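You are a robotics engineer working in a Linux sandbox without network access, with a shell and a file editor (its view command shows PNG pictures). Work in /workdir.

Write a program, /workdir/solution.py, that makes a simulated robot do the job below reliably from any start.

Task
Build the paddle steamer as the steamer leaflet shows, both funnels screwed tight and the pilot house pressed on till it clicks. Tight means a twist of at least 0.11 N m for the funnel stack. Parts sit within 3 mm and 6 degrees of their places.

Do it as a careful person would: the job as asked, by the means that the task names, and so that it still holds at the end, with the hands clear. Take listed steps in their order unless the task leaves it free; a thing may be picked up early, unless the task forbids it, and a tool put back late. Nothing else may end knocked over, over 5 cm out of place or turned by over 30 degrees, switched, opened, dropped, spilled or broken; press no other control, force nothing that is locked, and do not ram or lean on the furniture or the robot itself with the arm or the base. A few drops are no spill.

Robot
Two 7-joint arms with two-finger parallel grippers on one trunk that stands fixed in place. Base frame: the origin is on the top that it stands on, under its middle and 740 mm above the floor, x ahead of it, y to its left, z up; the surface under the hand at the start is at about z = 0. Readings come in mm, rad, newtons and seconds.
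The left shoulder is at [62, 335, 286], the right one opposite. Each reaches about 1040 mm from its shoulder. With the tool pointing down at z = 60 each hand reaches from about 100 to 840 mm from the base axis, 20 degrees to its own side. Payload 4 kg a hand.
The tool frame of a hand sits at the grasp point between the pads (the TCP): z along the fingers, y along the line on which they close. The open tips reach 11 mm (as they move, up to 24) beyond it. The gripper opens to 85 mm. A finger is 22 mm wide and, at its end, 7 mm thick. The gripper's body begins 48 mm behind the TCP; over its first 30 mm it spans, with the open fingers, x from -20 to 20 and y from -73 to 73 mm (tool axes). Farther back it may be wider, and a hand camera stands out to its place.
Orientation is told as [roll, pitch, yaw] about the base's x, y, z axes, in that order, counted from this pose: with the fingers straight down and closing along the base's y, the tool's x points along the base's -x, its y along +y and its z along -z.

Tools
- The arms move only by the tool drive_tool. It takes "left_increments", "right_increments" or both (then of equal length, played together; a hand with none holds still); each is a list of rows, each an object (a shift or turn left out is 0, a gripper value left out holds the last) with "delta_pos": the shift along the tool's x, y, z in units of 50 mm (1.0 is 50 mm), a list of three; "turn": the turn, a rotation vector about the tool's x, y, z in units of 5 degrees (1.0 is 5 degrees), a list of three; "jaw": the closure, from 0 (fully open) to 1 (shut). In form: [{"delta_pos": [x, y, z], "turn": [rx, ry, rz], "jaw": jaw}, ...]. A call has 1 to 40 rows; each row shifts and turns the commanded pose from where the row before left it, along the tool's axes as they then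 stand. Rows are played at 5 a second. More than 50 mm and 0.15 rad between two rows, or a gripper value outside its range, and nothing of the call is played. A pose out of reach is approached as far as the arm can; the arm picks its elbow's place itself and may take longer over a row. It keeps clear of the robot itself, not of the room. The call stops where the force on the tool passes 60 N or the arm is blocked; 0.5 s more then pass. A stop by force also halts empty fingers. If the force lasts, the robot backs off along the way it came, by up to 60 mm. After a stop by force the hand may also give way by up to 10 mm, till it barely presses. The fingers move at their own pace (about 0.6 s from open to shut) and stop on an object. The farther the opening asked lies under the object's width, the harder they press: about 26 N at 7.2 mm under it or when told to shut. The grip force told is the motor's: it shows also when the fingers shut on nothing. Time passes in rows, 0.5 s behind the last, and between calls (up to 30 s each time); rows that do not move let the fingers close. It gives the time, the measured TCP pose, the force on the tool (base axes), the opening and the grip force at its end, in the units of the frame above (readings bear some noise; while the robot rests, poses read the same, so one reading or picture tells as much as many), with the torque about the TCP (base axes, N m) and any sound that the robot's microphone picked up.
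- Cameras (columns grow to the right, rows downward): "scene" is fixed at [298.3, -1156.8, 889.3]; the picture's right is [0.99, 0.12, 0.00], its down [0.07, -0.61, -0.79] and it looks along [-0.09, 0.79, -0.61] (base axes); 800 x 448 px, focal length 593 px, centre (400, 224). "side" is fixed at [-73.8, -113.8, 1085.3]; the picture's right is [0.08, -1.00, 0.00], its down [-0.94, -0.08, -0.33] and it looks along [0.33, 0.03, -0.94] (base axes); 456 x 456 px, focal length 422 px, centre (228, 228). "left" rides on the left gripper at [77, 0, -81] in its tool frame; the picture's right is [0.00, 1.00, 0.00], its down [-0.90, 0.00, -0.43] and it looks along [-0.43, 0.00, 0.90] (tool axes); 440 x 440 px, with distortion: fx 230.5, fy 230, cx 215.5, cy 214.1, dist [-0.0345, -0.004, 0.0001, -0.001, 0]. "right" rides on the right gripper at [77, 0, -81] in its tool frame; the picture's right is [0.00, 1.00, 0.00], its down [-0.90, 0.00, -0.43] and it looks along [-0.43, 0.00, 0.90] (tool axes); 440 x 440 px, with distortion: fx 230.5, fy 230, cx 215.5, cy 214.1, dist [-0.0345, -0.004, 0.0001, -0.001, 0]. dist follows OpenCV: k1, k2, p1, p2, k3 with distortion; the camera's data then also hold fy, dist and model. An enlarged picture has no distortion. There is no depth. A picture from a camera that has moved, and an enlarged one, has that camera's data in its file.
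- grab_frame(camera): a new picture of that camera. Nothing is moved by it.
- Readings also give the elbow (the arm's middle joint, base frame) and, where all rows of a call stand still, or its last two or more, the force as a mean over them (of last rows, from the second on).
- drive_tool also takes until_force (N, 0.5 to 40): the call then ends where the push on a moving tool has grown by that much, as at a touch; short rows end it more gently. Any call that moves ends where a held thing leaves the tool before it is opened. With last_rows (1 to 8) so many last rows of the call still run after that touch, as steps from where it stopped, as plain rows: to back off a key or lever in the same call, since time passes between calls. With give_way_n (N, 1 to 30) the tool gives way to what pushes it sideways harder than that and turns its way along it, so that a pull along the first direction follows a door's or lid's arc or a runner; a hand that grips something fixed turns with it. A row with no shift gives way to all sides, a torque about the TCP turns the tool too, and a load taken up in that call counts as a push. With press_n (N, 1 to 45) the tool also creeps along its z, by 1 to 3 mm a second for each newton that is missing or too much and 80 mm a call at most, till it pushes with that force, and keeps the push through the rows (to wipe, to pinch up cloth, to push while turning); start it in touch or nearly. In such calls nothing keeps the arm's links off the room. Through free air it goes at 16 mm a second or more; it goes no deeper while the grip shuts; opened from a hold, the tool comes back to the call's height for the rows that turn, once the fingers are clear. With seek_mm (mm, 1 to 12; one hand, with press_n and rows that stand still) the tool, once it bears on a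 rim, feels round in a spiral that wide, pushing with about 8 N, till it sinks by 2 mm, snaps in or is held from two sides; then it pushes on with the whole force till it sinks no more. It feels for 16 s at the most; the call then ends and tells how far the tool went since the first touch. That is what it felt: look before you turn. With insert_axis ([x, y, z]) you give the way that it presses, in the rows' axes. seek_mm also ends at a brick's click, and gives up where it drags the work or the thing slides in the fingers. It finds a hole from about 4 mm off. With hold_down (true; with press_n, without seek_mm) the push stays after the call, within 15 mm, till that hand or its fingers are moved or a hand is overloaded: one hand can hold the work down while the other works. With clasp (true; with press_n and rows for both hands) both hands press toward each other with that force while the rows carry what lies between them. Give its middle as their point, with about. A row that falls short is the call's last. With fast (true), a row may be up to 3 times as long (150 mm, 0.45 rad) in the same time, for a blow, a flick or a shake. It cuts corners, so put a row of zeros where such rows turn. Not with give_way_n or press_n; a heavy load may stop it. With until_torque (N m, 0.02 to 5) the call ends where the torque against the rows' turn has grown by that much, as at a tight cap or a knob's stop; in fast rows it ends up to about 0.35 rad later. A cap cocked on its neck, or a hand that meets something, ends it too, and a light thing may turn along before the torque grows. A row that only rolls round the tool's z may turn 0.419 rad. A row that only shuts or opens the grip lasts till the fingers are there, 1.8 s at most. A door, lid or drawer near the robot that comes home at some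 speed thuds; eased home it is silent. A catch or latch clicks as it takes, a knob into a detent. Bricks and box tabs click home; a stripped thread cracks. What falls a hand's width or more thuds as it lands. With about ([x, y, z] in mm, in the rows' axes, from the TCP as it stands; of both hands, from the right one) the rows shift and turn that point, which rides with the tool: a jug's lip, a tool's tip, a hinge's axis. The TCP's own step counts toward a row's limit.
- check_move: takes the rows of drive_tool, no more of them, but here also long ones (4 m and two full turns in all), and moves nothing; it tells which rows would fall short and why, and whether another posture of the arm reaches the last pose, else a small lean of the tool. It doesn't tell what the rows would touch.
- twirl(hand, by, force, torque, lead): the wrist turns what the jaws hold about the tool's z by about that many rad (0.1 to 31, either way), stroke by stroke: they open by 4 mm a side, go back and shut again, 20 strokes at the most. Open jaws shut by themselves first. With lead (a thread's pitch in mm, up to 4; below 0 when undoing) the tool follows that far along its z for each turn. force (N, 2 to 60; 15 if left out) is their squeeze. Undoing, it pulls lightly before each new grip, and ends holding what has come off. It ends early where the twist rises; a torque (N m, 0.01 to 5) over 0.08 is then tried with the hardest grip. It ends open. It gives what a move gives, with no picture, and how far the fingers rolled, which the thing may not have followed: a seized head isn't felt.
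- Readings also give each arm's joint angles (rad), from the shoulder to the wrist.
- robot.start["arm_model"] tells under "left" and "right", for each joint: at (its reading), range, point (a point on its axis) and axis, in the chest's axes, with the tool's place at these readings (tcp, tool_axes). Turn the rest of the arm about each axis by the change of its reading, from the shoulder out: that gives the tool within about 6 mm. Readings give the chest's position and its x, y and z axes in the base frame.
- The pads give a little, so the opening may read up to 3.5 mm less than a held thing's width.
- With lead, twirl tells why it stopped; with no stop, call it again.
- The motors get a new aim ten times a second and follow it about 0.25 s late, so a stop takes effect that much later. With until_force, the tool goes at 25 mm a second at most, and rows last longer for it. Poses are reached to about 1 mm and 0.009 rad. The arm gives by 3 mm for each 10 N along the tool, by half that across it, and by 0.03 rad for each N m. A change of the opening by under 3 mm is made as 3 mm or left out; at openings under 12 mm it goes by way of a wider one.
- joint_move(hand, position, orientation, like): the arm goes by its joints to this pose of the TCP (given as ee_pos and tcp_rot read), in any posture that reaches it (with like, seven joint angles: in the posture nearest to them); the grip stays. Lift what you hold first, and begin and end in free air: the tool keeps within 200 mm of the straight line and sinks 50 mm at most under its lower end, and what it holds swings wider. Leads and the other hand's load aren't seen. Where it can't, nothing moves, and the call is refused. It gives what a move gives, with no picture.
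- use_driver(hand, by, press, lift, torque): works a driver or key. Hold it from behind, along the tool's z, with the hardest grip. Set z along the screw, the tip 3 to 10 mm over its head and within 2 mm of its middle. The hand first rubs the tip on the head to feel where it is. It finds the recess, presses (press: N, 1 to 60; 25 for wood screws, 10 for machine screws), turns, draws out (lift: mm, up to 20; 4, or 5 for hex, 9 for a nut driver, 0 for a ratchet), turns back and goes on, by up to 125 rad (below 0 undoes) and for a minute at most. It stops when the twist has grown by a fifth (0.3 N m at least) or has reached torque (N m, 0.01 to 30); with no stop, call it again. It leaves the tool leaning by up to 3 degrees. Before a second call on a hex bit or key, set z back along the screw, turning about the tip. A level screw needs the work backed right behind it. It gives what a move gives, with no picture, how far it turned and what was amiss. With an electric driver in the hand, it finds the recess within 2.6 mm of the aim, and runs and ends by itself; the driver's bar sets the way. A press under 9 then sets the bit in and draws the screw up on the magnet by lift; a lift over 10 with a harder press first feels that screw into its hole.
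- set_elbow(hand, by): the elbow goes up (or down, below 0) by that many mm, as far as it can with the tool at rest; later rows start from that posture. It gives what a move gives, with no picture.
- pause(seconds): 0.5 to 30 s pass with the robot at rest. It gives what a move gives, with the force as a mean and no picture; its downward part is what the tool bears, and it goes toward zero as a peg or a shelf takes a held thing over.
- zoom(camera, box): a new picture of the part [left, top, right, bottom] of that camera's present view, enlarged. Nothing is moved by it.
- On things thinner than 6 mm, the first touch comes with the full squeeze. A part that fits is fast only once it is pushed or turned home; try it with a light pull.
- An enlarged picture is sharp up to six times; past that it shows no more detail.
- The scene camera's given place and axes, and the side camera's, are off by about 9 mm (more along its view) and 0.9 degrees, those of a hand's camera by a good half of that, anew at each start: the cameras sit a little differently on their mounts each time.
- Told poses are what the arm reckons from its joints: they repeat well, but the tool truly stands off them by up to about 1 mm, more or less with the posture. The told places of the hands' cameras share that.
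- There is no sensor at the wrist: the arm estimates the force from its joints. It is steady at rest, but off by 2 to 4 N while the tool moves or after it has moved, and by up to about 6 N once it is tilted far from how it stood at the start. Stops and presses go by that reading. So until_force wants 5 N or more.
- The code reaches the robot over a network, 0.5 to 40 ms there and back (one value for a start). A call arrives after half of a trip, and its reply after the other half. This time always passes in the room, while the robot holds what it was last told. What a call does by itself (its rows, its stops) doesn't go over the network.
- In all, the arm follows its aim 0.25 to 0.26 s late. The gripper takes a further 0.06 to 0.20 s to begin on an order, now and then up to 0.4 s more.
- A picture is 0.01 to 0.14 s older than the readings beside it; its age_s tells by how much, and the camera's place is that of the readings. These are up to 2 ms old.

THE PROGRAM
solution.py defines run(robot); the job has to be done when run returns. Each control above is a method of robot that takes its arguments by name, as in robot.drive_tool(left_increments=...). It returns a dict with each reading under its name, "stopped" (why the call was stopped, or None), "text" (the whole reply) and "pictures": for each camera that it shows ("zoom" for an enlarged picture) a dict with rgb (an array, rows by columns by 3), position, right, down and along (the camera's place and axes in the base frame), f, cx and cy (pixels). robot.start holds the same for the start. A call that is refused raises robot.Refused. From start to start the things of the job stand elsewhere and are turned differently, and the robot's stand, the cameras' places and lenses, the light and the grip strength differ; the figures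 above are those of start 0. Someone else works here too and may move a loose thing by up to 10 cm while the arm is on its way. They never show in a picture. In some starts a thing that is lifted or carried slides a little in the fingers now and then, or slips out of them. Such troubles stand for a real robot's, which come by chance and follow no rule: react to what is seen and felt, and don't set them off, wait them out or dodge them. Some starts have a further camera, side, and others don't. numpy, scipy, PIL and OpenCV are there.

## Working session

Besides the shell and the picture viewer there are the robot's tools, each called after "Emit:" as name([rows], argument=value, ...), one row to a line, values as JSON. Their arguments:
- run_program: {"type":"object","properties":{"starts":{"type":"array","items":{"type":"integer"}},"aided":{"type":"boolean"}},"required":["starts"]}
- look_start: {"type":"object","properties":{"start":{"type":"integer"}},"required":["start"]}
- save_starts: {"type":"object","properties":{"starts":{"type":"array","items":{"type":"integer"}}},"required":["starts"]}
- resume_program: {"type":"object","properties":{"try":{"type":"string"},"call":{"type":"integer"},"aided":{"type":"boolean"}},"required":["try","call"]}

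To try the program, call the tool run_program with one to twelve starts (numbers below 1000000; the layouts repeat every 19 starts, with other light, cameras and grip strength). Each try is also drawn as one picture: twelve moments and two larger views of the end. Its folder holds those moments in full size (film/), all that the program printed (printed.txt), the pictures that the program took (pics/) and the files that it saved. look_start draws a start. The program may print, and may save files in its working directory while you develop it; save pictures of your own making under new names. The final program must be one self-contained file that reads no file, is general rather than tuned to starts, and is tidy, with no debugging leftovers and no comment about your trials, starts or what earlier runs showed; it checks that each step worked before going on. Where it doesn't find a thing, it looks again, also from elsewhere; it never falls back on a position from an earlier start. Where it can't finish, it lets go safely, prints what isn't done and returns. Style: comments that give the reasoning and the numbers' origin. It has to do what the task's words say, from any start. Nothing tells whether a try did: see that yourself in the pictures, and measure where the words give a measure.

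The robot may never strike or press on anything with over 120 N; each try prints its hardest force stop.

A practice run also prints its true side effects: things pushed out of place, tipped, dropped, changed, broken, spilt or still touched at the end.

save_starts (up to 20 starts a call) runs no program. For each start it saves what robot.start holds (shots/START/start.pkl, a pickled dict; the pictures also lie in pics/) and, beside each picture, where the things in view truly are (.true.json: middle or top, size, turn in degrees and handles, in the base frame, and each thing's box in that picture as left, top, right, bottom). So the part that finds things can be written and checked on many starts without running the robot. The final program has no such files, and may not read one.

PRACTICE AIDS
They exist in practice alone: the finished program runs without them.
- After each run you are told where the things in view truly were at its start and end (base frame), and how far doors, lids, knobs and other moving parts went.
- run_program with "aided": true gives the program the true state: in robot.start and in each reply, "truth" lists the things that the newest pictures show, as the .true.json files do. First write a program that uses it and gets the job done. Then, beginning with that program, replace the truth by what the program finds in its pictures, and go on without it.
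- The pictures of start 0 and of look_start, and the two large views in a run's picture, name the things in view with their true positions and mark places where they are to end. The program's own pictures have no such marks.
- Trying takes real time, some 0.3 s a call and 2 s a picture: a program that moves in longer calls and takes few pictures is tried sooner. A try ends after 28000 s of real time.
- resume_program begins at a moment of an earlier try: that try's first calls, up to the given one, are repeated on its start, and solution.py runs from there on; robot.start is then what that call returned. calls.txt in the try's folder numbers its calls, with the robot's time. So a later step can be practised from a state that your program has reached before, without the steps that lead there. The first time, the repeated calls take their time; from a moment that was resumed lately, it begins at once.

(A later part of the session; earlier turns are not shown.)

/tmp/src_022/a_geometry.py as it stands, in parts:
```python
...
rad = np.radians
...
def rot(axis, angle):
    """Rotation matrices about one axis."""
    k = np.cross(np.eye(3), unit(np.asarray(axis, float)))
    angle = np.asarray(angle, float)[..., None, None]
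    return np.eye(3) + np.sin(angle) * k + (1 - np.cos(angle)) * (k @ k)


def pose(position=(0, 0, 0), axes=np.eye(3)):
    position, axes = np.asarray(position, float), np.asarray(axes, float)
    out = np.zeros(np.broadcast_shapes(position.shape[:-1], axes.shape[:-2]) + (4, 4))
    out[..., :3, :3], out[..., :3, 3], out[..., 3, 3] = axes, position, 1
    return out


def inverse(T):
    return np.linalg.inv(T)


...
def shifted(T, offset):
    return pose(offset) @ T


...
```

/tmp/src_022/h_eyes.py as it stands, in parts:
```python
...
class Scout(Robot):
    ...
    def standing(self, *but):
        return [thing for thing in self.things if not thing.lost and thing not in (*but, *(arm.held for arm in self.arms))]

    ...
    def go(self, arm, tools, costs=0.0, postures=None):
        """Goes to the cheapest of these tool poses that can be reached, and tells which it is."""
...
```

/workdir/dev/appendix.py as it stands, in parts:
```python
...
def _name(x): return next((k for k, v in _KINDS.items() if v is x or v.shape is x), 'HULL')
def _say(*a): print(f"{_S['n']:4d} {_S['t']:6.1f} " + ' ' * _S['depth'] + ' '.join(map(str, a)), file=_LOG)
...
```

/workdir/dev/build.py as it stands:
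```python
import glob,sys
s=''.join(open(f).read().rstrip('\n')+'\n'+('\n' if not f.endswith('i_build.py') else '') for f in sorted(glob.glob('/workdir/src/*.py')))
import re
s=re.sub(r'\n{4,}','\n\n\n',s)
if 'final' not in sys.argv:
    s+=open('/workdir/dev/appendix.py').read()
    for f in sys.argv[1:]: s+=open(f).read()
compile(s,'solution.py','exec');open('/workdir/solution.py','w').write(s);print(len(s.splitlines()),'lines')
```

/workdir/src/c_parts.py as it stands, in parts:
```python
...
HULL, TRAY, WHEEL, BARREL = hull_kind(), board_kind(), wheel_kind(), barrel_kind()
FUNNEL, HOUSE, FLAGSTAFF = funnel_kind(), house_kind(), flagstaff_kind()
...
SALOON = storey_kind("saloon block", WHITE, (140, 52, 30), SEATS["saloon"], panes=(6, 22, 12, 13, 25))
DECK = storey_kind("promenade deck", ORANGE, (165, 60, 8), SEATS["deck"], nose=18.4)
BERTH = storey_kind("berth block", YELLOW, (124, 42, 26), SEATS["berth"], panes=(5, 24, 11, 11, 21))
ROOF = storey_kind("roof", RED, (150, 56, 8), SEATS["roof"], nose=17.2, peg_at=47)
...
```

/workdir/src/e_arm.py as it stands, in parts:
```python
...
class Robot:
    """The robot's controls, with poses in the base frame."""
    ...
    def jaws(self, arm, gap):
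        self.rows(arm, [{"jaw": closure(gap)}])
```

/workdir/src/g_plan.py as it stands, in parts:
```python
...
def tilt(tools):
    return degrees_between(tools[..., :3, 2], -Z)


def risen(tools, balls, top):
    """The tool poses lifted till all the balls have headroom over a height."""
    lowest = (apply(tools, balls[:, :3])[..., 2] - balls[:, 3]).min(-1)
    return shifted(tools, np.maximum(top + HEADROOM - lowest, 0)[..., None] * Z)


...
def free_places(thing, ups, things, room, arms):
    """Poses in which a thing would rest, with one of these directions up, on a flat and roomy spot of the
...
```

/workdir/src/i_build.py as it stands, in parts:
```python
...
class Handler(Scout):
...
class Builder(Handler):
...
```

```bash
cd /workdir; cat src/e_arm.py
```

```text
# ----------------------------------------------------------------------------------------------
# The robot: kinematics, the room that it takes up, and its moves.
# ----------------------------------------------------------------------------------------------

TOOL_DOWN = np.diag([-1.0, 1.0, -1.0])  # the tool's axes at roll = pitch = yaw = 0
CAMERA_MOUNT = pose([77, 0, -81], np.c_[Y, unit(np.array([-0.9, 0, -0.43])), unit(np.array([-0.43, 0, 0.9]))])
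FULL_OPEN = 85.0
SWIVELS = rad([0, -20, 20, -42, 42, -68, 68])  # the elbow's places to choose from; 0 is straight up
ELBOW_UP = np.array([0, 0.3, 0, 1.5, 0, 1.0, 0])
PARKED = np.array([0, -0.5, 0, 1.1, 0, 1.5, 0])  # folded up above its own foot, out of the other's way
LIMIT_MARGIN = 0.09  # rad kept from every joint's end


class Trouble(Exception):
    """A step did not go as planned; the caller looks again and tries anew."""


class NoWay(Trouble):
    """The arm can't get where it is wanted."""


def closure(gap):
    return float(np.clip(1 - gap / FULL_OPEN, 0, 1))


def tip_reach(gap):
    """How far the finger tips stand beyond the TCP: they swing on 57 mm links, from 11 mm (open) to 24."""
    return 24 - 57.15 + np.sqrt(57.15 ** 2 - (np.asarray(gap) / 2 - 5.3) ** 2)


def finger_balls(gap):
    """Rows (x, y, z, radius) in the tool frame. A pad is 22 x 37 mm and 7 thick at its end, 13 farther up."""
    tip, rows = tip_reach(gap), []
    for side in (-1, 1):
        for x in (-11, 0, 11):
            rows += [(x, side * (gap / 2 + y), tip, 0) for y in (0, 7)]
            rows += [(x, side * (gap / 2 + y), tip - z, 0) for y in (0, 13) for z in (7, 17, 27, 36)]
        rows += [(x, side * (gap / 2 + 3.5), tip - 3.5, 3.5) for x in (-5.5, 5.5)]
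        rows += [(x, side * (gap / 2 + 6.5), tip - z, 6.5) for x in (-4.5, 4.5) for z in (12, 22, 32)]
        knuckle, elbow = np.array([side * (gap / 2 + 16), tip - 49]), np.array([side * (48 + gap / 8), -62 - gap / 8])
        rows += [(x, *(knuckle + (elbow - knuckle) * t), 14) for x in (-5, 5) for t in (0, 0.5, 1)]
    return np.array(rows, float)


# Palm, gripper body and wrist, plug box, camera with its bracket, and the wrist's housing.
BODY_BALLS = np.array([(x, y, -54.5, 6.5) for x in (-13.5, 0, 13.5) for y in (-13, 0, 13)]
                      + [(0, y, -73, 20) for y in (-20, 0, 20)] + [(0, 0, z, 40) for z in (-112, -140, -175, -210, -250)]
                      + [(-40, 0, -88, 22), (-40, 0, -104, 22), (81, 0, -95, 24), (50, 0, -110, 15),
                         (58, 22, -165, 32), (58, -22, -165, 32)], float)
LINK_RADII = np.array([52, 52, 52, 60, 70, 55, 48, 45, 48, 58.0])  # five balls on each of upper arm and forearm


def hand_balls(gap):
    return np.vstack([finger_balls(gap), BODY_BALLS])


def hand_screen(gap, play=3.0):
    """The hand as its own camera sees it. The two fingers may stand off to one side together, by up to 2.5 mm."""
    tip = tip_reach(gap)
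    screen = block([-23, -42, -100], [23, 42, -46])
    for side in (-1, 1):
        for x, inner, outer, z0, z1 in ((12, -play, 17, -38, 0.7), (20, -4, 34, -62, -36), (20, -30, 36, -90, -56)):
            ys = sorted([side * max(gap / 2 + inner, min(gap / 2 - play, 8)), side * (gap / 2 + outer)])
            screen += block([-x, ys[0], tip + z0], [x, ys[1], tip + z1])
    return screen


class Arm:
    """One arm: its model from robot.start, its latest readings and its camera's calibration."""

    def __init__(self, start, name):
        self.name = name
        model = start["arm_model"][name]
        points = np.vstack([model["point"], model["tcp"]])
        axes, tool = unit(np.array(model["axis"])), np.array(model["tool_axes"]).T
        for i in reversed(range(7)):  # turn the model back to all joints at zero: the arm stands straight up
            back = rot(axes[i], -model["at"][i])
            points[i + 1:] = (points[i + 1:] - points[i]) @ back.T + points[i]
            axes[i + 1:], tool = axes[i + 1:] @ back.T, back @ tool
        self.points, self.axes, self.tool_axes = points + start["chest position"], np.round(axes), np.round(tool)
        self.low, self.high = np.array(model["range"]).T
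        self.shoulder = np.array([*self.points[0, :2], self.points[1, 2]])
        self.side = np.sign(self.shoulder[1])
        self.roll_sign = self.axes[6] @ self.tool_axes[:, 2]  # how the last joint turns the tool about its z
        self.foot = rod(self.shoulder * [1, 1, 0], self.shoulder, 50)
        self.column = self.foot + rod(self.shoulder - 70 * Z, self.shoulder + 50 * Z, 72)
        self.camera_error, self.balance = np.zeros(6), np.ones(3)
        self.held = self.grip = self.width = None  # the thing in the hand, its pose in the tool frame, its width there
        self.tried = []  # the tool poses in which it has gone for things
        lens = start["pictures"][name]
        self.focal, self.centre, self.picture_size = lens["f"], np.array([lens["cx"], lens["cy"]]), len(lens["rgb"])
        self.read(start)
        self.aim = self.tool  # the commanded pose; rows count from it, and the tool scatters round it by 0.3 mm

    def read(self, reply):
        if self.name + "_ee_pos" in reply:
            turn = Rotation.from_euler("xyz", reply[self.name + "_tcp_rot"]).as_matrix()
            self.tool = pose(reply[self.name + "_ee_pos"], turn @ TOOL_DOWN)
            self.joints = np.array(reply[self.name + "_joint angles"], float)
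            self.gap = float(np.clip(reply[self.name + "_finger_gap"], 0, FULL_OPEN))
            self.squeeze = float(reply[self.name + "_finger_force"])
            self.moment = np.array(reply[self.name + "_moment"], float)

    def forward(self, q):
        """A point on each joint, the joints' axes and the tool's pose."""
        turn, points, axes = np.eye(3), [np.broadcast_to(self.points[0], q.shape[:-1] + (3,))], []
        for i in range(7):
            turn = turn @ rot(self.axes[i], q[..., i])
            axes.append(turn @ self.axes[i])
            points.append(points[-1] + turn @ (self.points[i + 1] - self.points[i]))
        return np.stack(points[:7], -2), np.stack(axes, -2), pose(points[7], turn @ self.tool_axes)

    def solve(self, tool, swivel):
        """Joint angles in closed form, leaving out the links' few mm of side offset. NaN: out of reach."""
        upper, fore, hand = np.diff(self.points[[1, 3, 5, 7], 2])
        line = tool[..., :3, 3] - hand * tool[..., :3, 2] - self.shoulder
        length, line = norm(line), unit(line)
        bend = np.arccos(np.clip((length ** 2 - upper ** 2 - fore ** 2) / (2 * upper * fore), -1, 1))
        lift = np.arctan2(fore * np.sin(bend), upper + fore * np.cos(bend))[..., None]
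        aside = unit(np.cross(Z, line))
        out = np.cos(swivel)[..., None] * np.cross(line, aside) + np.sin(swivel)[..., None] * aside
        z, y = line * np.cos(lift) + out * np.sin(lift), np.cross(out, line)
        shoulder = np.stack([np.cross(y, z), y, z], -1)
        wrist = np.swapaxes(shoulder @ rot(Y, bend), -1, -2) @ tool[..., :3, :3] @ self.tool_axes.T
        signs = self.axes.sum(1)

        def angles(m, joints):  # z-y-z angles; of the two solutions the one whose first joint is turned less
            t = np.stack([np.arctan2(m[..., 1, 2], m[..., 0, 2]), np.arccos(np.clip(m[..., 2, 2], -1, 1)),
                          np.arctan2(m[..., 2, 1], -m[..., 2, 0])], -1)
            flip = np.abs(t[..., :1]) > np.where(t[..., 1:2] > 0.6, 2.4, np.pi / 2)
            return np.where(flip, wrap(t * [1, -1, 1] + [np.pi, 0, np.pi]), t) * signs[joints]

        bend = np.where(bend > 0.25, bend, np.nan) + 0 * swivel
        return np.concatenate([angles(shoulder, slice(0, 3)), bend[..., None], angles(wrist, slice(4, 7))], -1)

    def follow(self, q, tool, steps=5):
        """The posture near q that puts the tool at a pose (damped least squares)."""
        for _ in range(steps):
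            points, axes, now = self.forward(q)
            rows = np.concatenate([np.cross(axes, now[..., None, :3, 3] - points) / 300, axes], -1)
            error = difference(tool, now) / [300, 300, 300, 1, 1, 1]
            normal = np.swapaxes(rows, -1, -2) @ rows + 1e-4 * np.eye(6)
            q = q + np.clip((rows @ np.linalg.solve(normal, error[..., None]))[..., 0], -0.4, 0.4)
        return q

    def slack(self, q):
        return np.minimum(q - self.low, self.high - q).min(-1)

    def link_balls(self, points):
        t = np.linspace(0.2, 1, 5)[:, None]
        return np.concatenate([points[..., [a], :] * (1 - t) + points[..., [b], :] * t for a, b in ((1, 3), (3, 5))], -2)

    def links(self, q):
        p = self.forward(q)[0]
        return self.column + rod(p[1], p[3] + 60 * unit(p[3] - p[1]), 72) + rod(p[3], p[5] + 55 * unit(p[5] - p[3]), 62)

    def body(self, q):
        """The whole arm, as an obstacle for the other one."""
        p, _, tool = self.forward(q)
        return (self.links(q) + rod(p[5], tool[:3, 3] - 130 * tool[:3, 2], 52)
                + (block([-58, -55, -200], [102, 55, -72]) + block([-22, -75, -90], [22, 75, 24])).at(tool))

    @property
    def balls(self):
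        """The hand with what it holds."""
        load = apply(self.grip, self.held.kind.shape.corners[::5]) if self.held else np.zeros((0, 3))
        return np.vstack([hand_balls(self.gap), np.c_[load, np.zeros(len(load))]])

    def hand_clearance(self, tool, balls, solids):
        return (solids + self.column).clearance(apply(tool, balls[:, :3]), balls[:, 3]).min(-1)

    def link_clearance(self, q, solids):
        """Clearance of upper arm and forearm from the solids, and of the hand from its own upper arm."""
        points, _, tool = self.forward(q)
        links = self.link_balls(points)
        own = norm(apply(tool, BODY_BALLS[:, :3])[..., None, :] - links[..., None, :5, :])
        own = (own - BODY_BALLS[:, 3:] - LINK_RADII[:5]).min((-1, -2))
        return np.minimum(solids.clearance(links, LINK_RADII).min(-1), own)

    def postures(self, strokes, solids, start=None):
        """For each stroke (tool poses along a short straight move) the best posture at its first pose, and
        a cost that counts joint travel, swivel and nearness to limits; infinite where there is none."""
        start = self.joints if start is None else start
        q = self.solve(strokes[:, None], SWIVELS[:, None])
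        with np.errstate(invalid="ignore"):
            slack = self.slack(q).min(-1)
            good = (slack > LIMIT_MARGIN) & (np.abs(q - q[:, :, :1]).max((-1, -2)) < 1.0)
        cost = np.full(good.shape, np.inf)
        if good.any():
            room = self.link_clearance(q[good], solids).min(-1)
            travel = np.abs(q[:, :, 0] - np.reshape(start, (-1, 1, 7)))[good].max(-1)
            straight_wrist = np.maximum(0.35 - np.abs(q[good][..., 5]).min(-1), 0)
            cost[good] = np.where(room > 15, 0.25 * travel + 0.3 * np.abs(SWIVELS * good)[good] + 3 * straight_wrist
                                  + 3 * np.maximum(0.3 - slack[good], 0) + (40 - np.minimum(room, 40)) / 50, np.inf)
        best, rows = cost.argmin(1), np.arange(len(strokes))
        return q[rows, best, 0], cost[rows, best]

    def route(self, goal, solids, rng):
        """Postures to pass, with straight lines in joint space between them, or None."""
        balls = self.balls

        def clearance(q):
            return np.minimum(self.link_clearance(q, solids), self.hand_clearance(self.forward(q)[2], balls, solids))

        ends = np.array([self.joints, goal])
        end_room, known = clearance(ends), {}

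        def free(a, b):
            if (a.tobytes(), b.tobytes()) not in known:
                q = np.linspace(a, b, int(np.abs(a - b).max() / 0.035) + 3)
                # Ask for 25 mm, but less close to an end that has less itself.
                wanted = np.minimum(25, (end_room - 2 + 40 * np.abs(q[:, None] - ends).max(-1)).min(-1))
                known[a.tobytes(), b.tobytes()] = bool((clearance(q) > wanted).all())
            return known[a.tobytes(), b.tobytes()]

        def stops(q, count):
            """The tool drawn up or back, the arm folded, and some postures at random on the way to that."""
            tool = self.forward(q)[2]
            back = [shifted(tool, way) for way in (60 * Z, 150 * Z, -90 * tool[:3, 2], [-80, 0, 200])]
            heading = np.arctan2(*(tool[:3, 3] - self.shoulder)[1::-1]) * self.axes[0, 2]
            folded = np.array([[turn, -0.2, 0, 1.75, 0, 1.3, q[6]] for turn in (heading, 0)] + [[*PARKED[:6], q[6]]])
            chance = q + (folded[1] - q) * rng.uniform(0.1, 1, (count, 1)) + rng.normal(0, 0.2, (count, 7))
            found = [*self.follow(np.tile(q, (4, 1)), np.array(back), 8), *folded, *chance]
            return [[]] + [[stop] for stop in found if self.slack(stop) > LIMIT_MARGIN]

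        for count in (0, 15):
            pairs = itertools.product(stops(self.joints, count), stops(goal, count))
            routes = [[self.joints, *a, *b, goal] for a, b in pairs]
            for route in sorted(routes, key=lambda r: (np.abs(np.diff(r, axis=0)).max(1) + 0.3).sum()):
                legs = list(zip(route, route[1:]))
                if all(free(a, b) for a, b in legs[::2] + legs[1::2]):
                    return route[1:]
        return None


class Robot:
    """The robot's controls, with poses in the base frame."""

    def __init__(self, robot):
        self.robot = robot
        self.arms = [Arm(robot.start, name) for name in ("left", "right")]
        self.clicked = False  # a catch has been heard to take

    def other(self, arm):
        return self.arms[arm is self.arms[0]]

    def call(self, arm, control, **arguments):
        try:
            reply = getattr(self.robot, control)(**arguments)
        except self.robot.Refused as refusal:
            raise NoWay(f"{control} was refused: {refusal}") from None
        arm.read(reply)
        self.clicked |= any(sound in str(reply.get("heard")) for sound in ("click", "snap"))
        if reply["stopped"] or norm(arm.aim[:3, 3] - arm.tool[:3, 3]) > 2.5:
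            arm.aim = arm.tool
        if arm.held and arm.gap < max(arm.width - 6, 1):
            thing, arm.held = arm.held, None
            thing.pose, thing.lost = arm.tool @ arm.grip, True
            raise Trouble(f"the {thing.kind.name} slipped out of the fingers")
        return reply

    def swing_to(self, arm, goal):
        """Along a straight line in joint space. Long lines go in parts, so that joint_move, which keeps
        the tool near a straight line in space, has no cause to take another way. A line that it
        refuses is tried in shorter parts."""
        last = 20
        for _ in range(24):
            q = np.linspace(arm.joints, goal, 21)
            path = arm.forward(q)[2][:, :3, 3]
            while last > 2 and (norm(path[:last + 1] - np.linspace(path[0], path[last], last + 1)).max() > 110
                                or path[:last + 1, 2].min() < min(path[0, 2], path[last, 2]) - 30):
                last -= 2
            tool = arm.forward(q[last])[2]
            angles = Rotation.from_matrix(tool[:3, :3] @ TOOL_DOWN).as_euler("xyz")
            try:
                reply = self.call(arm, "joint_move", hand=arm.name, position=tool[:3, 3].tolist(),
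                                  orientation=angles.tolist(), like=q[last].tolist())
            except NoWay:
                if last < 2:
                    raise
                last = 2 * last // 3
                continue
            if reply["stopped"] or norm(arm.tool[:3, 3] - tool[:3, 3]) > 6:
                raise Trouble(f"the {arm.name} arm was stopped on its way: {reply['stopped']}")
            arm.aim = tool
            if last == 20:
                return
            last = 20
        raise NoWay(f"the {arm.name} arm got stuck on its way")

    def rows(self, arm, rows, **options):
        return self.call(arm, "drive_tool", **{arm.name + "_increments": rows}, **options)

    def drive(self, arm, *tools, step=20.0, gap=None, **options):
        """Straight through the given tool poses, by step mm a row. Tells whether it was stopped."""
        path = [arm.aim]
        for tool in tools:
            start, change = path[-1], difference(tool, path[-1])
            count = int(max(norm(change[:3]) / step, norm(change[3:]) / 0.1)) + 1
            path += [nudged(start, change * (k + 1) / count) for k in range(count)]
        rows = [{"delta_pos": (move[:3, 3] / 50).tolist(),
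                 "turn": (Rotation.from_matrix(move[:3, :3]).as_rotvec(degrees=True) / 5).tolist()}
                for move in inverse(path[:-1]) @ path[1:]]
        if gap is not None:
            rows[0]["jaw"] = closure(gap)
        for first in range(0, len(rows), 40):
            arm.aim = path[min(first + 40, len(rows))]
            if self.rows(arm, rows[first:first + 40], **options)["stopped"]:
                return True
        return False

    def jaws(self, arm, gap):
        self.rows(arm, [{"jaw": closure(gap)}])
```

```bash
cd /workdir; cat > dev/stress.py <<'EOF'

# ---- development only: lets go of parts in mid-air, to practise the recovery ----
_D = dict(rng=None, todo={})
def _drop(self, arm):
    _say('!! stress DROP', _name(arm.held.kind), (arm.tool @ arm.grip)[:3, 3].round())
    _D['todo'].pop(arm.held.kind)
    self.jaws(arm, min(arm.width + 12, 85)); self.jaws(arm, 0)
_bi, _fo, _sw = Builder.build_in, Handler.fit_on, Robot.swing_to
def build_in(self, kind, seat):
    if _D['rng'] is None:
        r = _D['rng'] = np.random.default_rng(int(abs(self.hull.pose[:3, 3].sum()) * 1000))
        for k in r.permutation(9)[:DROPS]:
            k = [BARREL, WHEEL, SALOON, DECK, BERTH, ROOF, FUNNEL, FLAGSTAFF, HOUSE][k]
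            _D['todo'][k] = 'flip' if k in (ROOF, HOUSE, FUNNEL, SALOON, BERTH) and r.random() < FLIP else 'near' if r.random() < .75 else 'way'
    return _bi(self, kind, seat)
def fit_on(self, arm, seat):
    how, r, thing = _D['todo'].get(arm.held.kind), _D['rng'], arm.held
    if how == 'flip':
        _say('!! stress FLIP')
        with contextlib.suppress(NoWay):
            goals, costs = free_places(thing, [Z], self.standing(), self.room, self.arms)
            goals = np.concatenate([goals @ pose(axes=rot(arm.grip[1, :3], rad(a))) for a in (105, -105, 120, -120)])
            self.go(arm, risen(goals @ inverse(arm.grip), arm.balls, self.top), np.tile(costs, 4))
        _drop(self, arm)
    elif how:
        off = [r.uniform(-50, 50), r.uniform(-105, 105), 0]
        tools = self.hull.pose @ shifted(seat, off) @ thing.kind.seatings @ inverse(arm.grip); tools = risen(tools[tilt(tools) < 55], arm.balls, self.top)
        with contextlib.suppress(NoWay): self.go(arm, tools)
        _drop(self, arm)
    return _fo(self, arm, seat)
def swing_to(self, arm, goal):
    if arm.held and _D['todo'].get(arm.held.kind) == 'way':
        _sw(self, arm, arm.joints + (goal - arm.joints) * _D['rng'].uniform(.1, .9)); _drop(self, arm)
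    return _sw(self, arm, goal)
Builder.build_in, Handler.fit_on, Robot.swing_to = build_in, fit_on, swing_to
DROPS, FLIP = 5, .4
EOF
python3 dev/build.py dev/stress.py; cat src/f_world.py | sed -n 1,210p
```

```text
2350 lines

# ----------------------------------------------------------------------------------------------
# The world: the room round the table, and where the things on it lie.
# ----------------------------------------------------------------------------------------------

FAR = 3000
# The trunk between the arms: its foot, the plate on that, and the pole that leans back from it.
TRUNK = (block([-47, -47, 0], [47, 47, 85], True) + block([-115, -31, 78], [76, 31, 114])
         + rod(80 * Z, np.array([-200, 0, 800.0]), 38))


def room_solids(left, right, back, leaflets=()):
    """The table, a wall on the left and at the back, the saw table on the right (200 mm high with its
    boxes, more at its mitre gauge) and leaflets that lean back by 27 degrees."""
    solids = (TRUNK + block([-FAR, -FAR, -FAR], [FAR, FAR, 0]) + block([-FAR, left, 0], [FAR, FAR, FAR])
              + block([back, -FAR, 0], [FAR, FAR, FAR]) + block([-FAR, -FAR, 0], [FAR, right, 200])
              + block([-FAR, -FAR, 0], [120, right - 30, 250]))
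    for foot, half in leaflets:
        solids += block([0, -half, 0], [200, half, 300]).at(foot @ pose(axes=rot(Y, rad(27))))
    return solids


# Till the room has been seen: keep high above the table, and within what any stand of the robot leaves free.
UNSEEN_ROOM = room_solids(545, -440, 660, [(pose([440, 0, 0]), FAR)])


def measure_room(views):
    """The room, from a plan of the table top that is put together from the views."""
    cell = 2.0
    xs, ys = np.arange(130, 580, cell), np.arange(-800, 900, cell)
    ground = np.stack(np.meshgrid(xs, ys, [0], indexing="ij"), -1)[:, :, 0]
    plan = np.zeros((3, len(xs), len(ys)))
    for view in views:
        pixels, _ = view.project(ground)
        shows, paints = view.shows(pixels), view.paints[view.cells(pixels)]
        plan += np.array([paints[..., TABLE], paints[..., [WHITE, WOOD]].max(-1), np.ones(shows.shape)]) * shows
    green, paper = plan[:2] / np.maximum(plan[2], 1)
    strips = ys[ndimage.median_filter(green[xs < 430].mean(0), 7) > 0.35]
    if len(strips) * cell < 150:
        raise Trouble("the table's edges were not seen")
    # A leaflet's foot is a line 420 mm long, nearly along y, with paper behind it and none in front.
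    step = ndimage.correlate1d(paper, np.r_[-np.ones(3), 0, np.ones(3)] / 3, axis=0)
    step *= np.outer(xs > 380, (ys > strips.min()) & (ys < strips.max()))
    slopes = np.linspace(-0.08, 0.08, 21)
    lines = np.array([ndimage.uniform_filter1d(
        cv2.warpAffine(step, np.array([[1, 0, 0], [-slope, 1, slope * len(ys) / 2]]), step.shape[::-1]),
        int(420 / cell), axis=1, mode="constant") for slope in slopes])
    leaflets = []
    while lines.max() > 0.3:
        k, i, j = np.unravel_index(lines.argmax(), lines.shape)
        foot = [xs[i] + slopes[k] * (j - len(ys) / 2) * cell, ys[j], 0]
        leaflets.append((pose(foot, rot(Z, -slopes[k])), 235))
        lines[:, :, np.abs(ys - ys[j]) < 380] = 0
    back = max([foot[0, 3] + 190 for foot, _ in leaflets], default=600)
    return room_solids(strips.max() - 3, strips.min() - 3, back, leaflets)


class Thing:
    """A part or a board, and where it was last seen."""

    def __init__(self, kind, T):
        self.kind, self.pose = kind, T
        self.seat = None  # its pose in the hull's frame, once it is built in
        self.lost = False  # it is no longer where it was last seen
        self.fast = False  # it is screwed tight or has clicked

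    @property
    def middle(self):
        return apply(self.pose, self.kind.shape.middle[None])[0]

    @property
    def corners(self):
        return apply(self.pose, self.kind.shape.corners)

    @property
    def solids(self):
        return self.kind.shape.solids.at(self.pose)


def solids_of(things):
    return sum((thing.solids for thing in things), Solids())


def showing(views, shape, T):
    """The views that have some of the shape in them."""
    return [view for view in views if view.shows(view.project(apply(T, shape.corners[::7]))[0], 6).mean() > 0.12]


def tidied(kind, T):
    """Of the poses that can't be told from T, the one whose z, and then whose x, points up most."""
    if kind.round:
        T = T @ pose(axes=rot(Z, np.arctan2(T[2, 1], T[2, 0]) * (abs(T[2, 2]) < 0.99)))
    same = T @ kind.same
    return same[(same[:, 2, 2] + 0.3 * same[:, 2, 0].round(1)).argmax()]


def nearest(kind, T, other):
    """Of the poses that can't be told from T, the one that is turned least from another pose."""
    same = T @ kind.same
    T = same[norm(difference(same, other)[:, 3:]).argmin()]
    return T @ pose(axes=rot(Z, difference(other, T)[3:] @ T[:3, 2] * kind.round))


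def on_table(T):
    """An upright pose, levelled and set on the table."""
    return pose(T[:3, 3] * [1, 1, 0], swing(T[:3, 2], Z) @ T[:3, :3])


def rest_of(kind, T):
    """The nearest way of resting: its quarter turns from upright, and T tipped onto it if that is near."""
    axes, middle = tidied(kind, T)[:3, :3], pose(kind.shape.middle)
    rank, up = max(((rank, axes @ up) for rank, ups in enumerate(kind.rests) for up in ups), key=lambda r: r[1][2])
    turn = swing(up, Z) if degrees_between(up, Z) < 25 else np.eye(3)
    return rank, pose((T @ middle)[:3, 3], turn @ T[:3, :3]) @ inverse(middle)


# A fit's merit is its share of edges found plus half its share of paint that matches. A true pose gets
# 1.1 to 1.5 from close by and less from afar; a wrong pose on the right part gets up to 0.85.
Sighting = collections.namedtuple("Sighting", "merit pose")
UNSEEN, POSSIBLE, LIKELY, SURE = Sighting(0.0, None), 0.78, 0.92, 1.08


def better(*sightings):
    return max(sightings, key=lambda sighting: sighting.merit)


def sighting(kind, T, share, views, others):
    """How well a fitted pose is borne out. Short of a perfect outline, its main paint and any red have to
    show in their places; a narrow band or a flag blurs into what is behind it, so little is asked of those."""
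    seen, matched = paint_seen(kind.shape, T, views, others)
    wrong = any(seen[paint] > 0.04 * seen.sum() and matched[paint] < least * seen[paint]
                for paint, least in ((kind.colour, 0.25), (RED, 0.1)))
    if seen.sum() < 0.02 * kind.shape.areas.sum() or (share < 0.9 and wrong):
        return UNSEEN
    merit = share + 0.5 * matched.sum() / seen.sum()
    if kind is ROOF and seen[WOOD] > 30 and matched[WOOD] < 0.1 * seen[WOOD]:  # only its peg tells which side is up
        merit -= 0.25
    return Sighting(merit, T) if merit > POSSIBLE else UNSEEN


def settle(kind, starts, views, others, room, span):
    """Fits a thing at rest from each of the starting poses, and gives the best sighting.
    Most things lie flat on the table, a board or its rails, so that fit is preferred to a free one."""
    shape, ground = kind.shape, room + others

    def sightings(start, span):
        near, (rank, level) = showing(views, shape, start), rest_of(kind, start)
        corners = apply(level, shape.corners)
        # What is under its middle, give or take a little, bears it.
        under = corners.mean(0) * [1, 1, 0] + (LEVELS - 1)[:, None, None] * Z + QUARTERS[:, 0] * shape.radius / 8
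        drop = corners[:, 2].min() - LEVELS[ground.clearance(under).min(1) < 0].max(initial=0) * bool(kind.pinches)
        flat, grounded = shifted(level, -drop * Z), abs(drop) < 10 or not kind.pinches
        # From above, a block looks much the same either way up; it is far more often upright.
        odds = (1.02, 1, 0.95)[rank]
        if near and grounded:
            prior = belief(flat, [20, 20, 0.7], [0.003, 0.003, 0.4])
            merit, T = sighting(kind, *fit(shape, flat, near, span, others, prior), near, others)
            yield Sighting(merit * odds * 1.02, T)
        if near and kind.pinches:
            T, share = fit(shape, start, near, span, others, belief(level, 10, [0.03, 0.03, 0.3]), ground)
            # A small part can't stand at a slight lean.
            if not (grounded and rank == 0 and shape.radius < 45 and abs(T[2, 2]) > np.cos(rad(8)) and kind is not WHEEL):
                merit, T = sighting(kind, T, share, near, others)
                yield Sighting(merit * odds, T)

    # Where the views can't tell two starts apart, the first one stands.
    best = better(UNSEEN, *(Sighting(merit * (0.985 if k else 1), T) for k, start in enumerate(starts)
                            for merit, T in sightings(start, span)))
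    if 0 < best.merit < 1.4 and shape.radius < 45:  # edges lie close on a small part, and may have been mixed up
        best = better(best, *(found for start in shifted(best.pose, 1.5 * QUARTERS[:, 0]) for found in sightings(start, 2)))
    return best


def plausible(kind, T, views, others):
    """A part that is mostly hidden, shows none of its red or hangs in the air could be fitted to much else."""
    shape, corners = kind.shape, apply(T, kind.shape.corners)
    seen, matched = paint_seen(shape, T, views, others)
    return (seen.sum() > 0.45 * paint_seen(shape, T, views, Solids())[0].sum()
            and (matched[RED] > 0.005 * seen.sum() or RED not in shape.colours)
            and (corners[:, 2].min() < LEVELS[-1] or others.clearance(corners).min() < 8))


def find(kind, views, known, room, rng):
    """Looks through the views for a thing of this kind that is none of the known ones."""
    shape, others, best = kind.shape, solids_of(known), UNSEEN

    def judge(poses):
        # Nothing reaches into the table or a wall, and few things lie higher than a board's rails.
        floor = (poses[:, 2, :3] @ shape.corners[::5].T).min(1) + poses[:, 2, 3]
        odd = np.maximum(-floor - 1, 0) / 10 + np.clip(floor - 17, 0, 10) / 100
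        odd += 10 * (room.clearance(apply(poses, shape.middle[None])[:, 0]) < 1)
        return paint_match(shape, poses, views, masks) - odd * shape.areas.sum() / 4

    # First only against the table; then also against the foot of the leaflets, whose print can mislead;
    # last also in front of the known things.
    for level, things in ((3, known), (45, known), (3, [thing for thing in known if thing.kind is kind])):
        masks = [view.unexplained(things, kind, room, level) for view in views]
        poses = guesses(kind, views, masks, rng)
        for T in climb(shape, poses, judge, rng)[:3] if len(poses) else ():
            starts = [tidied(kind, T @ turn) for turn in kind.alike]
            found = settle(kind, starts, views, others, room, 2 + shape.radius / 20)
            if found.merit * 0.985 > best.merit and (not kind.pinches or plausible(kind, found.pose, views, others)):
                best = found
        if best.merit > SURE:
            break
    return best


# Large things are looked for first, so that their colours can't pass for a small one's.
KIT = [HULL, SALOON, DECK, BERTH, ROOF, WHEEL, TRAY, TRAY, HOUSE, FUNNEL, FUNNEL, BARREL, BARREL, FLAGSTAFF]
```

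Emit:
run_program(starts=[108,109,110,111,112,113,114,115])

```text
start 108: the program ran to its end; ended at 808 s after 331 calls; force stops 0; side effects: none; picture: runs/024_start108/film.png
truly, at the start (base frame, mm): steamer hull middle [314.0, 134.0, 54.0], turned -128.0 degrees; saloon block middle [180.0, 448.0, 24.0], turned 50.0 degrees; promenade deck middle [296.0, 450.0, 21.0], turned -79.0 degrees; berth block middle [184.0, -325.0, 22.0], turned 60.0 degrees; steamer roof middle [309.0, -235.0, 26.0], turned -80.0 degrees; paddle wheel middle [433.0, 362.0, 33.0], turned -39.0 degrees; toy barrel middle [196.0, 321.0, 24.0], turned -30.0 degrees; toy barrel middle [482.0, 483.0, 15.0], turned -93.0 degrees; toy flagstaff middle [386.0, -99.0, 44.0], turned -141.0 degrees; funnel stack middle [423.0, -145.0, 21.0], turned -81.0 degrees; funnel stack middle [488.0, -270.0, 12.0], turned -5.0 degrees; pilot house middle [375.0, -238.0, 24.0], turned -80.0 degrees; steamer leaflet middle [604.0, 335.0, 133.0], turned -90.0 degrees; tower leaflet middle [604.0, -125.0, 133.0], turned -90.0 degrees; fittings board middle [313.0, -230.0, 9.0], turned -80.0 degrees; deck board middle [300.0, 454.0, 9.0], turned -79.0 degrees
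truly, at the end (base frame, mm): steamer hull middle [314.0, 134.0, 54.0], turned -128.0 degrees; saloon block middle [180.0, 448.0, 24.0], turned 50.0 degrees; promenade deck middle [296.0, 450.0, 21.0], turned -79.0 degrees; berth block middle [184.0, -325.0, 22.0], turned 60.0 degrees; steamer roof middle [309.0, -235.0, 26.0], turned -80.0 degrees; paddle wheel middle [433.0, 362.0, 33.0], turned -39.0 degrees; toy barrel middle [-73.0, 285.0, 11.0], turned -13.0 degrees; toy barrel middle [482.0, 483.0, 15.0], turned -93.0 degrees; toy flagstaff middle [386.0, -99.0, 44.0], turned -141.0 degrees; funnel stack middle [423.0, -145.0, 21.0], turned -81.0 degrees; funnel stack middle [488.0, -270.0, 12.0], turned -5.0 degrees; pilot house middle [375.0, -238.0, 24.0], turned -80.0 degrees
Stopped: the barrel could not be built in. Not built in: barrel, barrel, paddle wheel, saloon block, promenade deck, berth block, roof, funnel, funnel, flagstaff, pilot house.

start 109: the program ran to its end; ended at 1734 s after 974 calls; force stops 0; side effects: none; picture: runs/024_start109/film.png
truly, at the start (base frame, mm): steamer hull middle [295.0, -8.0, 54.0], turned 36.0 degrees; saloon block middle [180.0, 199.0, 23.0], turned 147.0 degrees; promenade deck middle [320.0, 287.0, 21.0], turned -89.0 degrees; berth block middle [178.0, -406.0, 21.0], turned -124.0 degrees; steamer roof middle [315.0, -426.0, 25.0], turned 81.0 degrees; paddle wheel middle [416.0, 289.0, 33.0], turned -104.0 degrees; toy barrel middle [252.0, 313.0, 24.0], turned 60.0 degrees; toy barrel middle [319.0, 129.0, 11.0], turned -180.0 degrees; toy flagstaff middle [335.0, -251.0, 44.0], turned -38.0 degrees; funnel stack middle [242.0, -244.0, 21.0], turned 50.0 degrees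; funnel stack middle [405.0, -587.0, 12.0], turned -85.0 degrees; pilot house middle [452.0, -382.0, 24.0], turned -111.0 degrees; tower leaflet middle [604.0, -275.0, 133.0], turned -90.0 degrees; steamer leaflet middle [586.0, 168.0, 133.0], turned -89.0 degrees; fittings board middle [327.0, -366.0, 9.0], turned -87.0 degrees; long notched log middle [477.0, -750.0, 145.0], turned -90.0 degrees
truly, at the end (base frame, mm): steamer hull middle [304.0, -22.0, 54.0], turned 18.0 degrees; saloon block middle [298.0, -24.0, 39.0], turned 18.0 degrees; promenade deck middle [300.0, -24.0, 58.0], turned 18.0 degrees; berth block middle [297.0, -25.0, 75.0], turned 18.0 degrees; steamer roof middle [301.0, -23.0, 96.0], turned 18.0 degrees; paddle wheel middle [175.0, -63.0, 30.0], turned -162.0 degrees; toy barrel middle [410.0, -5.0, 33.0], turned -39.0 degrees; toy barrel middle [400.0, 25.0, 33.0], turned -154.0 degrees; toy flagstaff middle [433.0, 18.0, 59.0], turned 21.0 degrees; funnel stack middle [253.0, -39.0, 122.0], turned 152.0 degrees; funnel stack middle [302.0, -23.0, 122.0], turned 120.0 degrees; pilot house middle [346.0, -9.0, 111.0], turned -73.0 degrees
truly, parts that move: mitre gauge head turns from 0 (shut) to 60 (open) degrees: -0 at the start, -0 to -0 on the way, -0 at the end

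start 110: the program ran to its end; ended at 1649 s after 974 calls; force stops 0; side effects: none; picture: runs/024_start110/film.png
truly, at the start (base frame, mm): steamer hull middle [303.0, 165.0, 54.0], turned 32.0 degrees; saloon block middle [174.0, 492.0, 24.0], turned 145.0 degrees; promenade deck middle [310.0, 509.0, 21.0], turned -90.0 degrees; berth block middle [179.0, -188.0, 22.0], turned -70.0 degrees; steamer roof middle [331.0, -304.0, 20.0], turned -98.0 degrees; paddle wheel middle [411.0, 592.0, 33.0], turned -90.0 degrees; toy barrel middle [381.0, 467.0, 24.0], turned 101.0 degrees; toy barrel middle [390.0, 415.0, 24.0], turned -99.0 degrees; toy flagstaff middle [446.0, -196.0, 44.0], turned 31.0 degrees; funnel stack middle [277.0, -103.0, 21.0], turned -112.0 degrees; funnel stack middle [474.0, -304.0, 17.0], turned -22.0 degrees; pilot house middle [254.0, -174.0, 24.0], turned -24.0 degrees; steamer leaflet middle [584.0, 455.0, 133.0], turned -92.0 degrees; tower leaflet middle [604.0, -75.0, 133.0], turned -90.0 degrees; fittings board middle [319.0, -203.0, 9.0], turned -91.0 degrees; deck board middle [315.0, 512.0, 9.0], turned -90.0 degrees
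truly, at the end (base frame, mm): steamer hull middle [298.0, 164.0, 54.0], turned 27.0 degrees; saloon block middle [292.0, 161.0, 39.0], turned 27.0 degrees; promenade deck middle [295.0, 162.0, 58.0], turned 27.0 degrees; berth block middle [292.0, 160.0, 75.0], turned 27.0 degrees; steamer roof middle [296.0, 162.0, 96.0], turned 27.0 degrees; paddle wheel middle [178.0, 103.0, 30.0], turned -153.0 degrees; toy barrel middle [400.0, 199.0, 33.0], turned 30.0 degrees; toy barrel middle [386.0, 227.0, 33.0], turned -114.0 degrees; toy flagstaff middle [419.0, 226.0, 59.0], turned 32.0 degrees; funnel stack middle [250.0, 140.0, 122.0], turned 149.0 degrees; funnel stack middle [297.0, 163.0, 122.0], turned 170.0 degrees; pilot house middle [338.0, 184.0, 111.0], turned 117.0 degrees
truly, parts that move: mitre lock knob turns from 0 (shut) to 120 (open) degrees: -0 at the start, -0 to -0 on the way, -0 at the end; mitre gauge head turns from 0 (shut) to 60 (open) degrees: -0 at the start, -0 to -0 on the way, -0 at the end

start 111: the program ran to its end; ended at 1601 s after 933 calls; force stops 0; side effects: none; picture: runs/024_start111/film.png
truly, at the start (base frame, mm): steamer hull middle [288.0, 149.0, 54.0], turned 28.0 degrees; saloon block middle [181.0, 462.0, 24.0], turned 17.0 degrees; promenade deck middle [320.0, 458.0, 21.0], turned -90.0 degrees; berth block middle [179.0, -185.0, 22.0], turned -3.0 degrees; steamer roof middle [294.0, -26.0, 18.0], turned 18.0 degrees; paddle wheel middle [460.0, 550.0, 33.0], turned 167.0 degrees; toy barrel middle [452.0, 463.0, 24.0], turned -57.0 degrees; toy barrel middle [257.0, 372.0, 24.0], turned -42.0 degrees; toy flagstaff middle [356.0, -310.0, 35.0], turned 41.0 degrees; funnel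 stack middle [266.0, -158.0, 21.0], turned -98.0 degrees; funnel stack middle [371.0, -250.0, 21.0], turned -49.0 degrees; pilot house middle [452.0, -69.0, 24.0], turned -178.0 degrees; steamer leaflet middle [604.0, 385.0, 133.0], turned -90.0 degrees; tower leaflet middle [604.0, -75.0, 133.0], turned -90.0 degrees; fittings board middle [317.0, -151.0, 9.0], turned -88.0 degrees; deck board middle [325.0, 460.0, 9.0], turned -90.0 degrees
truly, at the end (base frame, mm): steamer hull middle [291.0, 148.0, 54.0], turned 18.0 degrees; saloon block middle [284.0, 146.0, 39.0], turned 18.0 degrees; promenade deck middle [287.0, 147.0, 58.0], turned 18.0 degrees; berth block middle [284.0, 146.0, 75.0], turned 18.0 degrees; steamer roof middle [288.0, 147.0, 96.0], turned 18.0 degrees; paddle wheel middle [162.0, 108.0, 30.0], turned -162.0 degrees; toy barrel middle [397.0, 166.0, 33.0], turned -58.0 degrees; toy barrel middle [387.0, 196.0, 33.0], turned -39.0 degrees; toy flagstaff middle [420.0, 191.0, 59.0], turned 15.0 degrees; funnel stack middle [240.0, 132.0, 122.0], turned 152.0 degrees; funnel stack middle [289.0, 148.0, 122.0], turned -100.0 degrees; pilot house middle [333.0, 162.0, 111.0], turned -161.0 degrees
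truly, parts that move: mitre lock knob turns from 0 (shut) to 120 (open) degrees: -0 at the start, -0 to -0 on the way, -0 at the end; mitre gauge head turns from 0 (shut) to 60 (open) degrees: -0 at the start, -0 to -0 on the way, -0 at the end

start 112: the program ran to its end; ended at 7932 s after 3184 calls; force stops 0; side effects: none; picture: runs/024_start112/film.png
truly, at the start (base frame, mm): steamer hull middle [272.0, -48.0, 54.0], turned 119.0 degrees; saloon block middle [184.0, 199.0, 24.0], turned 27.0 degrees; promenade deck middle [308.0, 274.0, 21.0], turned -89.0 degrees; berth block middle [191.0, -377.0, 22.0], turned 147.0 degrees; steamer roof middle [400.0, -377.0, 18.0], turned 9.0 degrees; paddle wheel middle [377.0, 396.0, 33.0], turned 179.0 degrees; toy barrel middle [293.0, 444.0, 11.0], turned 178.0 degrees; toy barrel middle [442.0, 283.0, 24.0], turned -170.0 degrees; toy flagstaff middle [383.0, -258.0, 44.0], turned -96.0 degrees; funnel stack middle [449.0, -197.0, 12.0], turned -103.0 degrees; funnel stack middle [341.0, -259.0, 20.0], turned -156.0 degrees; pilot house middle [390.0, -454.0, 24.0], turned 7.0 degrees; tower leaflet middle [604.0, -275.0, 133.0], turned -90.0 degrees; steamer leaflet middle [592.0, 203.0, 133.0], turned -88.0 degrees; fittings board middle [319.0, -378.0, 9.0], turned -94.0 degrees; deck board middle [313.0, 277.0, 9.0], turned -89.0 degrees
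truly, at the end (base frame, mm): steamer hull middle [272.0, -49.0, 54.0], turned 119.0 degrees; saloon block middle [184.0, 199.0, 24.0], turned 27.0 degrees; promenade deck middle [308.0, 274.0, 21.0], turned -89.0 degrees; berth block middle [191.0, -377.0, 22.0], turned 147.0 degrees; steamer roof middle [400.0, -377.0, 18.0], turned 9.0 degrees; paddle wheel middle [331.0, -151.0, 38.0], turned 101.0 degrees; toy barrel middle [207.0, 36.0, 33.0], turned 25.0 degrees; toy barrel middle [235.0, 52.0, 33.0], turned 95.0 degrees; toy flagstaff middle [383.0, -258.0, 44.0], turned -96.0 degrees; funnel stack middle [449.0, -197.0, 12.0], turned -103.0 degrees; funnel stack middle [341.0, -259.0, 20.0], turned -156.0 degrees; pilot house middle [390.0, -454.0, 24.0], turned 7.0 degrees
truly, parts that move: mitre gauge head turns from 0 (shut) to 60 (open) degrees: -0 at the start, -0 to -0 on the way, -0 at the end
Stopped: the paddle wheel could not be built in. Not built in: paddle wheel, saloon block, promenade deck, berth block, roof, funnel, funnel, flagstaff, pilot house.

start 113: the program ran to its end; ended at 6783 s after 3089 calls; force stops 0; side effects: boat wheel on the floor; picture: runs/024_start113/film.png
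truly, at the start (base frame, mm): steamer hull middle [275.0, 140.0, 54.0], turned -29.0 degrees; saloon block middle [216.0, 595.0, 24.0], turned 157.0 degrees; promenade deck middle [326.0, 493.0, 21.0], turned -97.0 degrees; berth block middle [210.0, -285.0, 22.0], turned 64.0 degrees; steamer roof middle [323.0, -279.0, 23.0], turned -68.0 degrees; paddle wheel middle [439.0, 539.0, 33.0], turned -12.0 degrees; toy barrel middle [220.0, 361.0, 11.0], turned 173.0 degrees; toy barrel middle [491.0, 379.0, 11.0], turned -87.0 degrees; toy flagstaff middle [287.0, -97.0, 44.0], turned 23.0 degrees; funnel stack middle [266.0, -153.0, 21.0], turned -136.0 degrees; funnel stack middle [222.0, -92.0, 21.0], turned 34.0 degrees; pilot house middle [360.0, -90.0, 24.0], turned -26.0 degrees; steamer leaflet middle [604.0, 385.0, 133.0], turned -90.0 degrees; tower leaflet middle [604.0, -75.0, 133.0], turned -90.0 degrees; fittings board middle [327.0, -201.0, 9.0], turned -93.0 degrees; deck board middle [331.0, 495.0, 9.0], turned -97.0 degrees
truly, at the end (base frame, mm): steamer hull middle [275.0, 140.0, 54.0], turned -29.0 degrees; saloon block middle [216.0, 595.0, 24.0], turned 157.0 degrees; promenade deck middle [326.0, 493.0, 21.0], turned -97.0 degrees; berth block middle [210.0, -285.0, 22.0], turned 64.0 degrees; steamer roof middle [323.0, -279.0, 23.0], turned -68.0 degrees; paddle wheel middle [-273.0, 699.0, -716.0], turned 92.0 degrees; toy barrel middle [376.0, 103.0, 33.0], turned 176.0 degrees; toy barrel middle [360.0, 74.0, 33.0], turned -130.0 degrees; toy flagstaff middle [287.0, -97.0, 44.0], turned 23.0 degrees; funnel stack middle [266.0, -153.0, 21.0], turned -136.0 degrees; funnel stack middle [222.0, -92.0, 21.0], turned 34.0 degrees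; pilot house middle [360.0, -90.0, 24.0], turned -26.0 degrees
truly, parts that move: mitre lock knob turns from 0 (shut) to 120 (open) degrees: -0 at the start, -0 to -0 on the way, -0 at the end; mitre gauge head turns from 0 (shut) to 60 (open) degrees: -0 at the start, -0 to -0 on the way, -0 at the end
Stopped: the paddle wheel could not be built in. Not built in: paddle wheel, saloon block, promenade deck, berth block, roof, funnel, funnel, flagstaff, pilot house.

start 114: the program ran to its end; ended at 1662 s after 904 calls; force stops 0; side effects: none; picture: runs/024_start114/film.png
truly, at the start (base frame, mm): steamer hull middle [313.0, -46.0, 54.0], turned -171.0 degrees; saloon block middle [179.0, 346.0, 24.0], turned -79.0 degrees; promenade deck middle [300.0, 271.0, 21.0], turned -93.0 degrees; berth block middle [211.0, -451.0, 22.0], turned -110.0 degrees; steamer roof middle [313.0, -361.0, 26.0], turned -95.0 degrees; paddle wheel middle [419.0, 279.0, 33.0], turned 34.0 degrees; toy barrel middle [330.0, 400.0, 24.0], turned -171.0 degrees; toy barrel middle [201.0, 228.0, 24.0], turned -26.0 degrees; toy flagstaff middle [328.0, -252.0, 44.0], turned -172.0 degrees; funnel stack middle [274.0, -229.0, 20.0], turned 165.0 degrees; funnel stack middle [436.0, -267.0, 21.0], turned 160.0 degrees; pilot house middle [346.0, -515.0, 14.0], turned -161.0 degrees; tower leaflet middle [604.0, -275.0, 133.0], turned -90.0 degrees; fittings board middle [319.0, -357.0, 9.0], turned -95.0 degrees; steamer leaflet middle [604.0, 185.0, 133.0], turned -90.0 degrees; long notched log middle [442.0, -750.0, 145.0], turned -90.0 degrees
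truly, at the end (base frame, mm): steamer hull middle [312.0, -47.0, 54.0], turned -174.0 degrees; saloon block middle [319.0, -46.0, 39.0], turned -174.0 degrees; promenade deck middle [317.0, -46.0, 58.0], turned -174.0 degrees; berth block middle [321.0, -46.0, 75.0], turned -174.0 degrees; steamer roof middle [316.0, -46.0, 96.0], turned -174.0 degrees; paddle wheel middle [447.0, -32.0, 30.0], turned 6.0 degrees; toy barrel middle [205.0, -43.0, 33.0], turned 88.0 degrees; toy barrel middle [209.0, -74.0, 33.0], turned 125.0 degrees; toy flagstaff middle [178.0, -61.0, 59.0], turned -171.0 degrees; funnel stack middle [314.0, -46.0, 122.0], turned 2.0 degrees; funnel stack middle [366.0, -41.0, 122.0], turned 14.0 degrees; pilot house middle [269.0, -51.0, 111.0], turned 96.0 degrees
truly, parts that move: mitre lock knob turns from 0 (shut) to 120 (open) degrees: -0 at the start, -0 to -0 on the way, -0 at the end

start 115: the program ran to its end; ended at 1162 s after 590 calls; force stops 0; side effects: none; picture: runs/024_start115/film.png
truly, at the start (base frame, mm): steamer hull middle [267.0, 79.0, 54.0], turned -157.0 degrees; saloon block middle [211.0, 309.0, 24.0], turned -164.0 degrees; promenade deck middle [336.0, 375.0, 21.0], turned -89.0 degrees; berth block middle [175.0, -340.0, 20.0], turned -98.0 degrees; steamer roof middle [324.0, -290.0, 26.0], turned -94.0 degrees; paddle wheel middle [384.0, 605.0, 24.0], turned -106.0 degrees; toy barrel middle [416.0, 403.0, 24.0], turned 167.0 degrees; toy barrel middle [436.0, 354.0, 24.0], turned 99.0 degrees; toy flagstaff middle [374.0, -163.0, 44.0], turned -7.0 degrees; funnel stack middle [246.0, -399.0, 20.0], turned 154.0 degrees; funnel stack middle [250.0, -187.0, 21.0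], turned -158.0 degrees; pilot house middle [369.0, -404.0, 24.0], turned 13.0 degrees; steamer leaflet middle [600.0, 309.0, 133.0], turned -91.0 degrees; tower leaflet middle [604.0, -175.0, 133.0], turned -90.0 degrees; deck board middle [341.0, 378.0, 9.0], turned -89.0 degrees; fittings board middle [329.0, -286.0, 9.0], turned -94.0 degrees
truly, at the end (base frame, mm): steamer hull middle [266.0, 79.0, 54.0], turned -157.0 degrees; saloon block middle [272.0, 82.0, 39.0], turned -157.0 degrees; promenade deck middle [271.0, 81.0, 58.0], turned -158.0 degrees; berth block middle [175.0, -340.0, 20.0], turned -98.0 degrees; steamer roof middle [324.0, -290.0, 26.0], turned -94.0 degrees; paddle wheel middle [391.0, 130.0, 30.0], turned -157.0 degrees; toy barrel middle [174.0, 23.0, 33.0], turned 160.0 degrees; toy barrel middle [163.0, 53.0, 33.0], turned -40.0 degrees; toy flagstaff middle [374.0, -163.0, 44.0], turned -7.0 degrees; funnel stack middle [246.0, -399.0, 20.0], turned 154.0 degrees; funnel stack middle [250.0, -187.0, 21.0], turned -158.0 degrees; pilot house middle [369.0, -404.0, 24.0], turned 13.0 degrees
truly, parts that move: mitre lock knob turns from 0 (shut) to 120 (open) degrees: 0 at the start, 0 to 0 on the way, 0 at the end; mitre gauge head turns from 0 (shut) to 60 (open) degrees: 0 at the start, 0 to 0 on the way, 0 at the end
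Stopped: the berth block could not be built in. Not built in: berth block, roof, funnel, funnel, flagstaff, pilot house.
```

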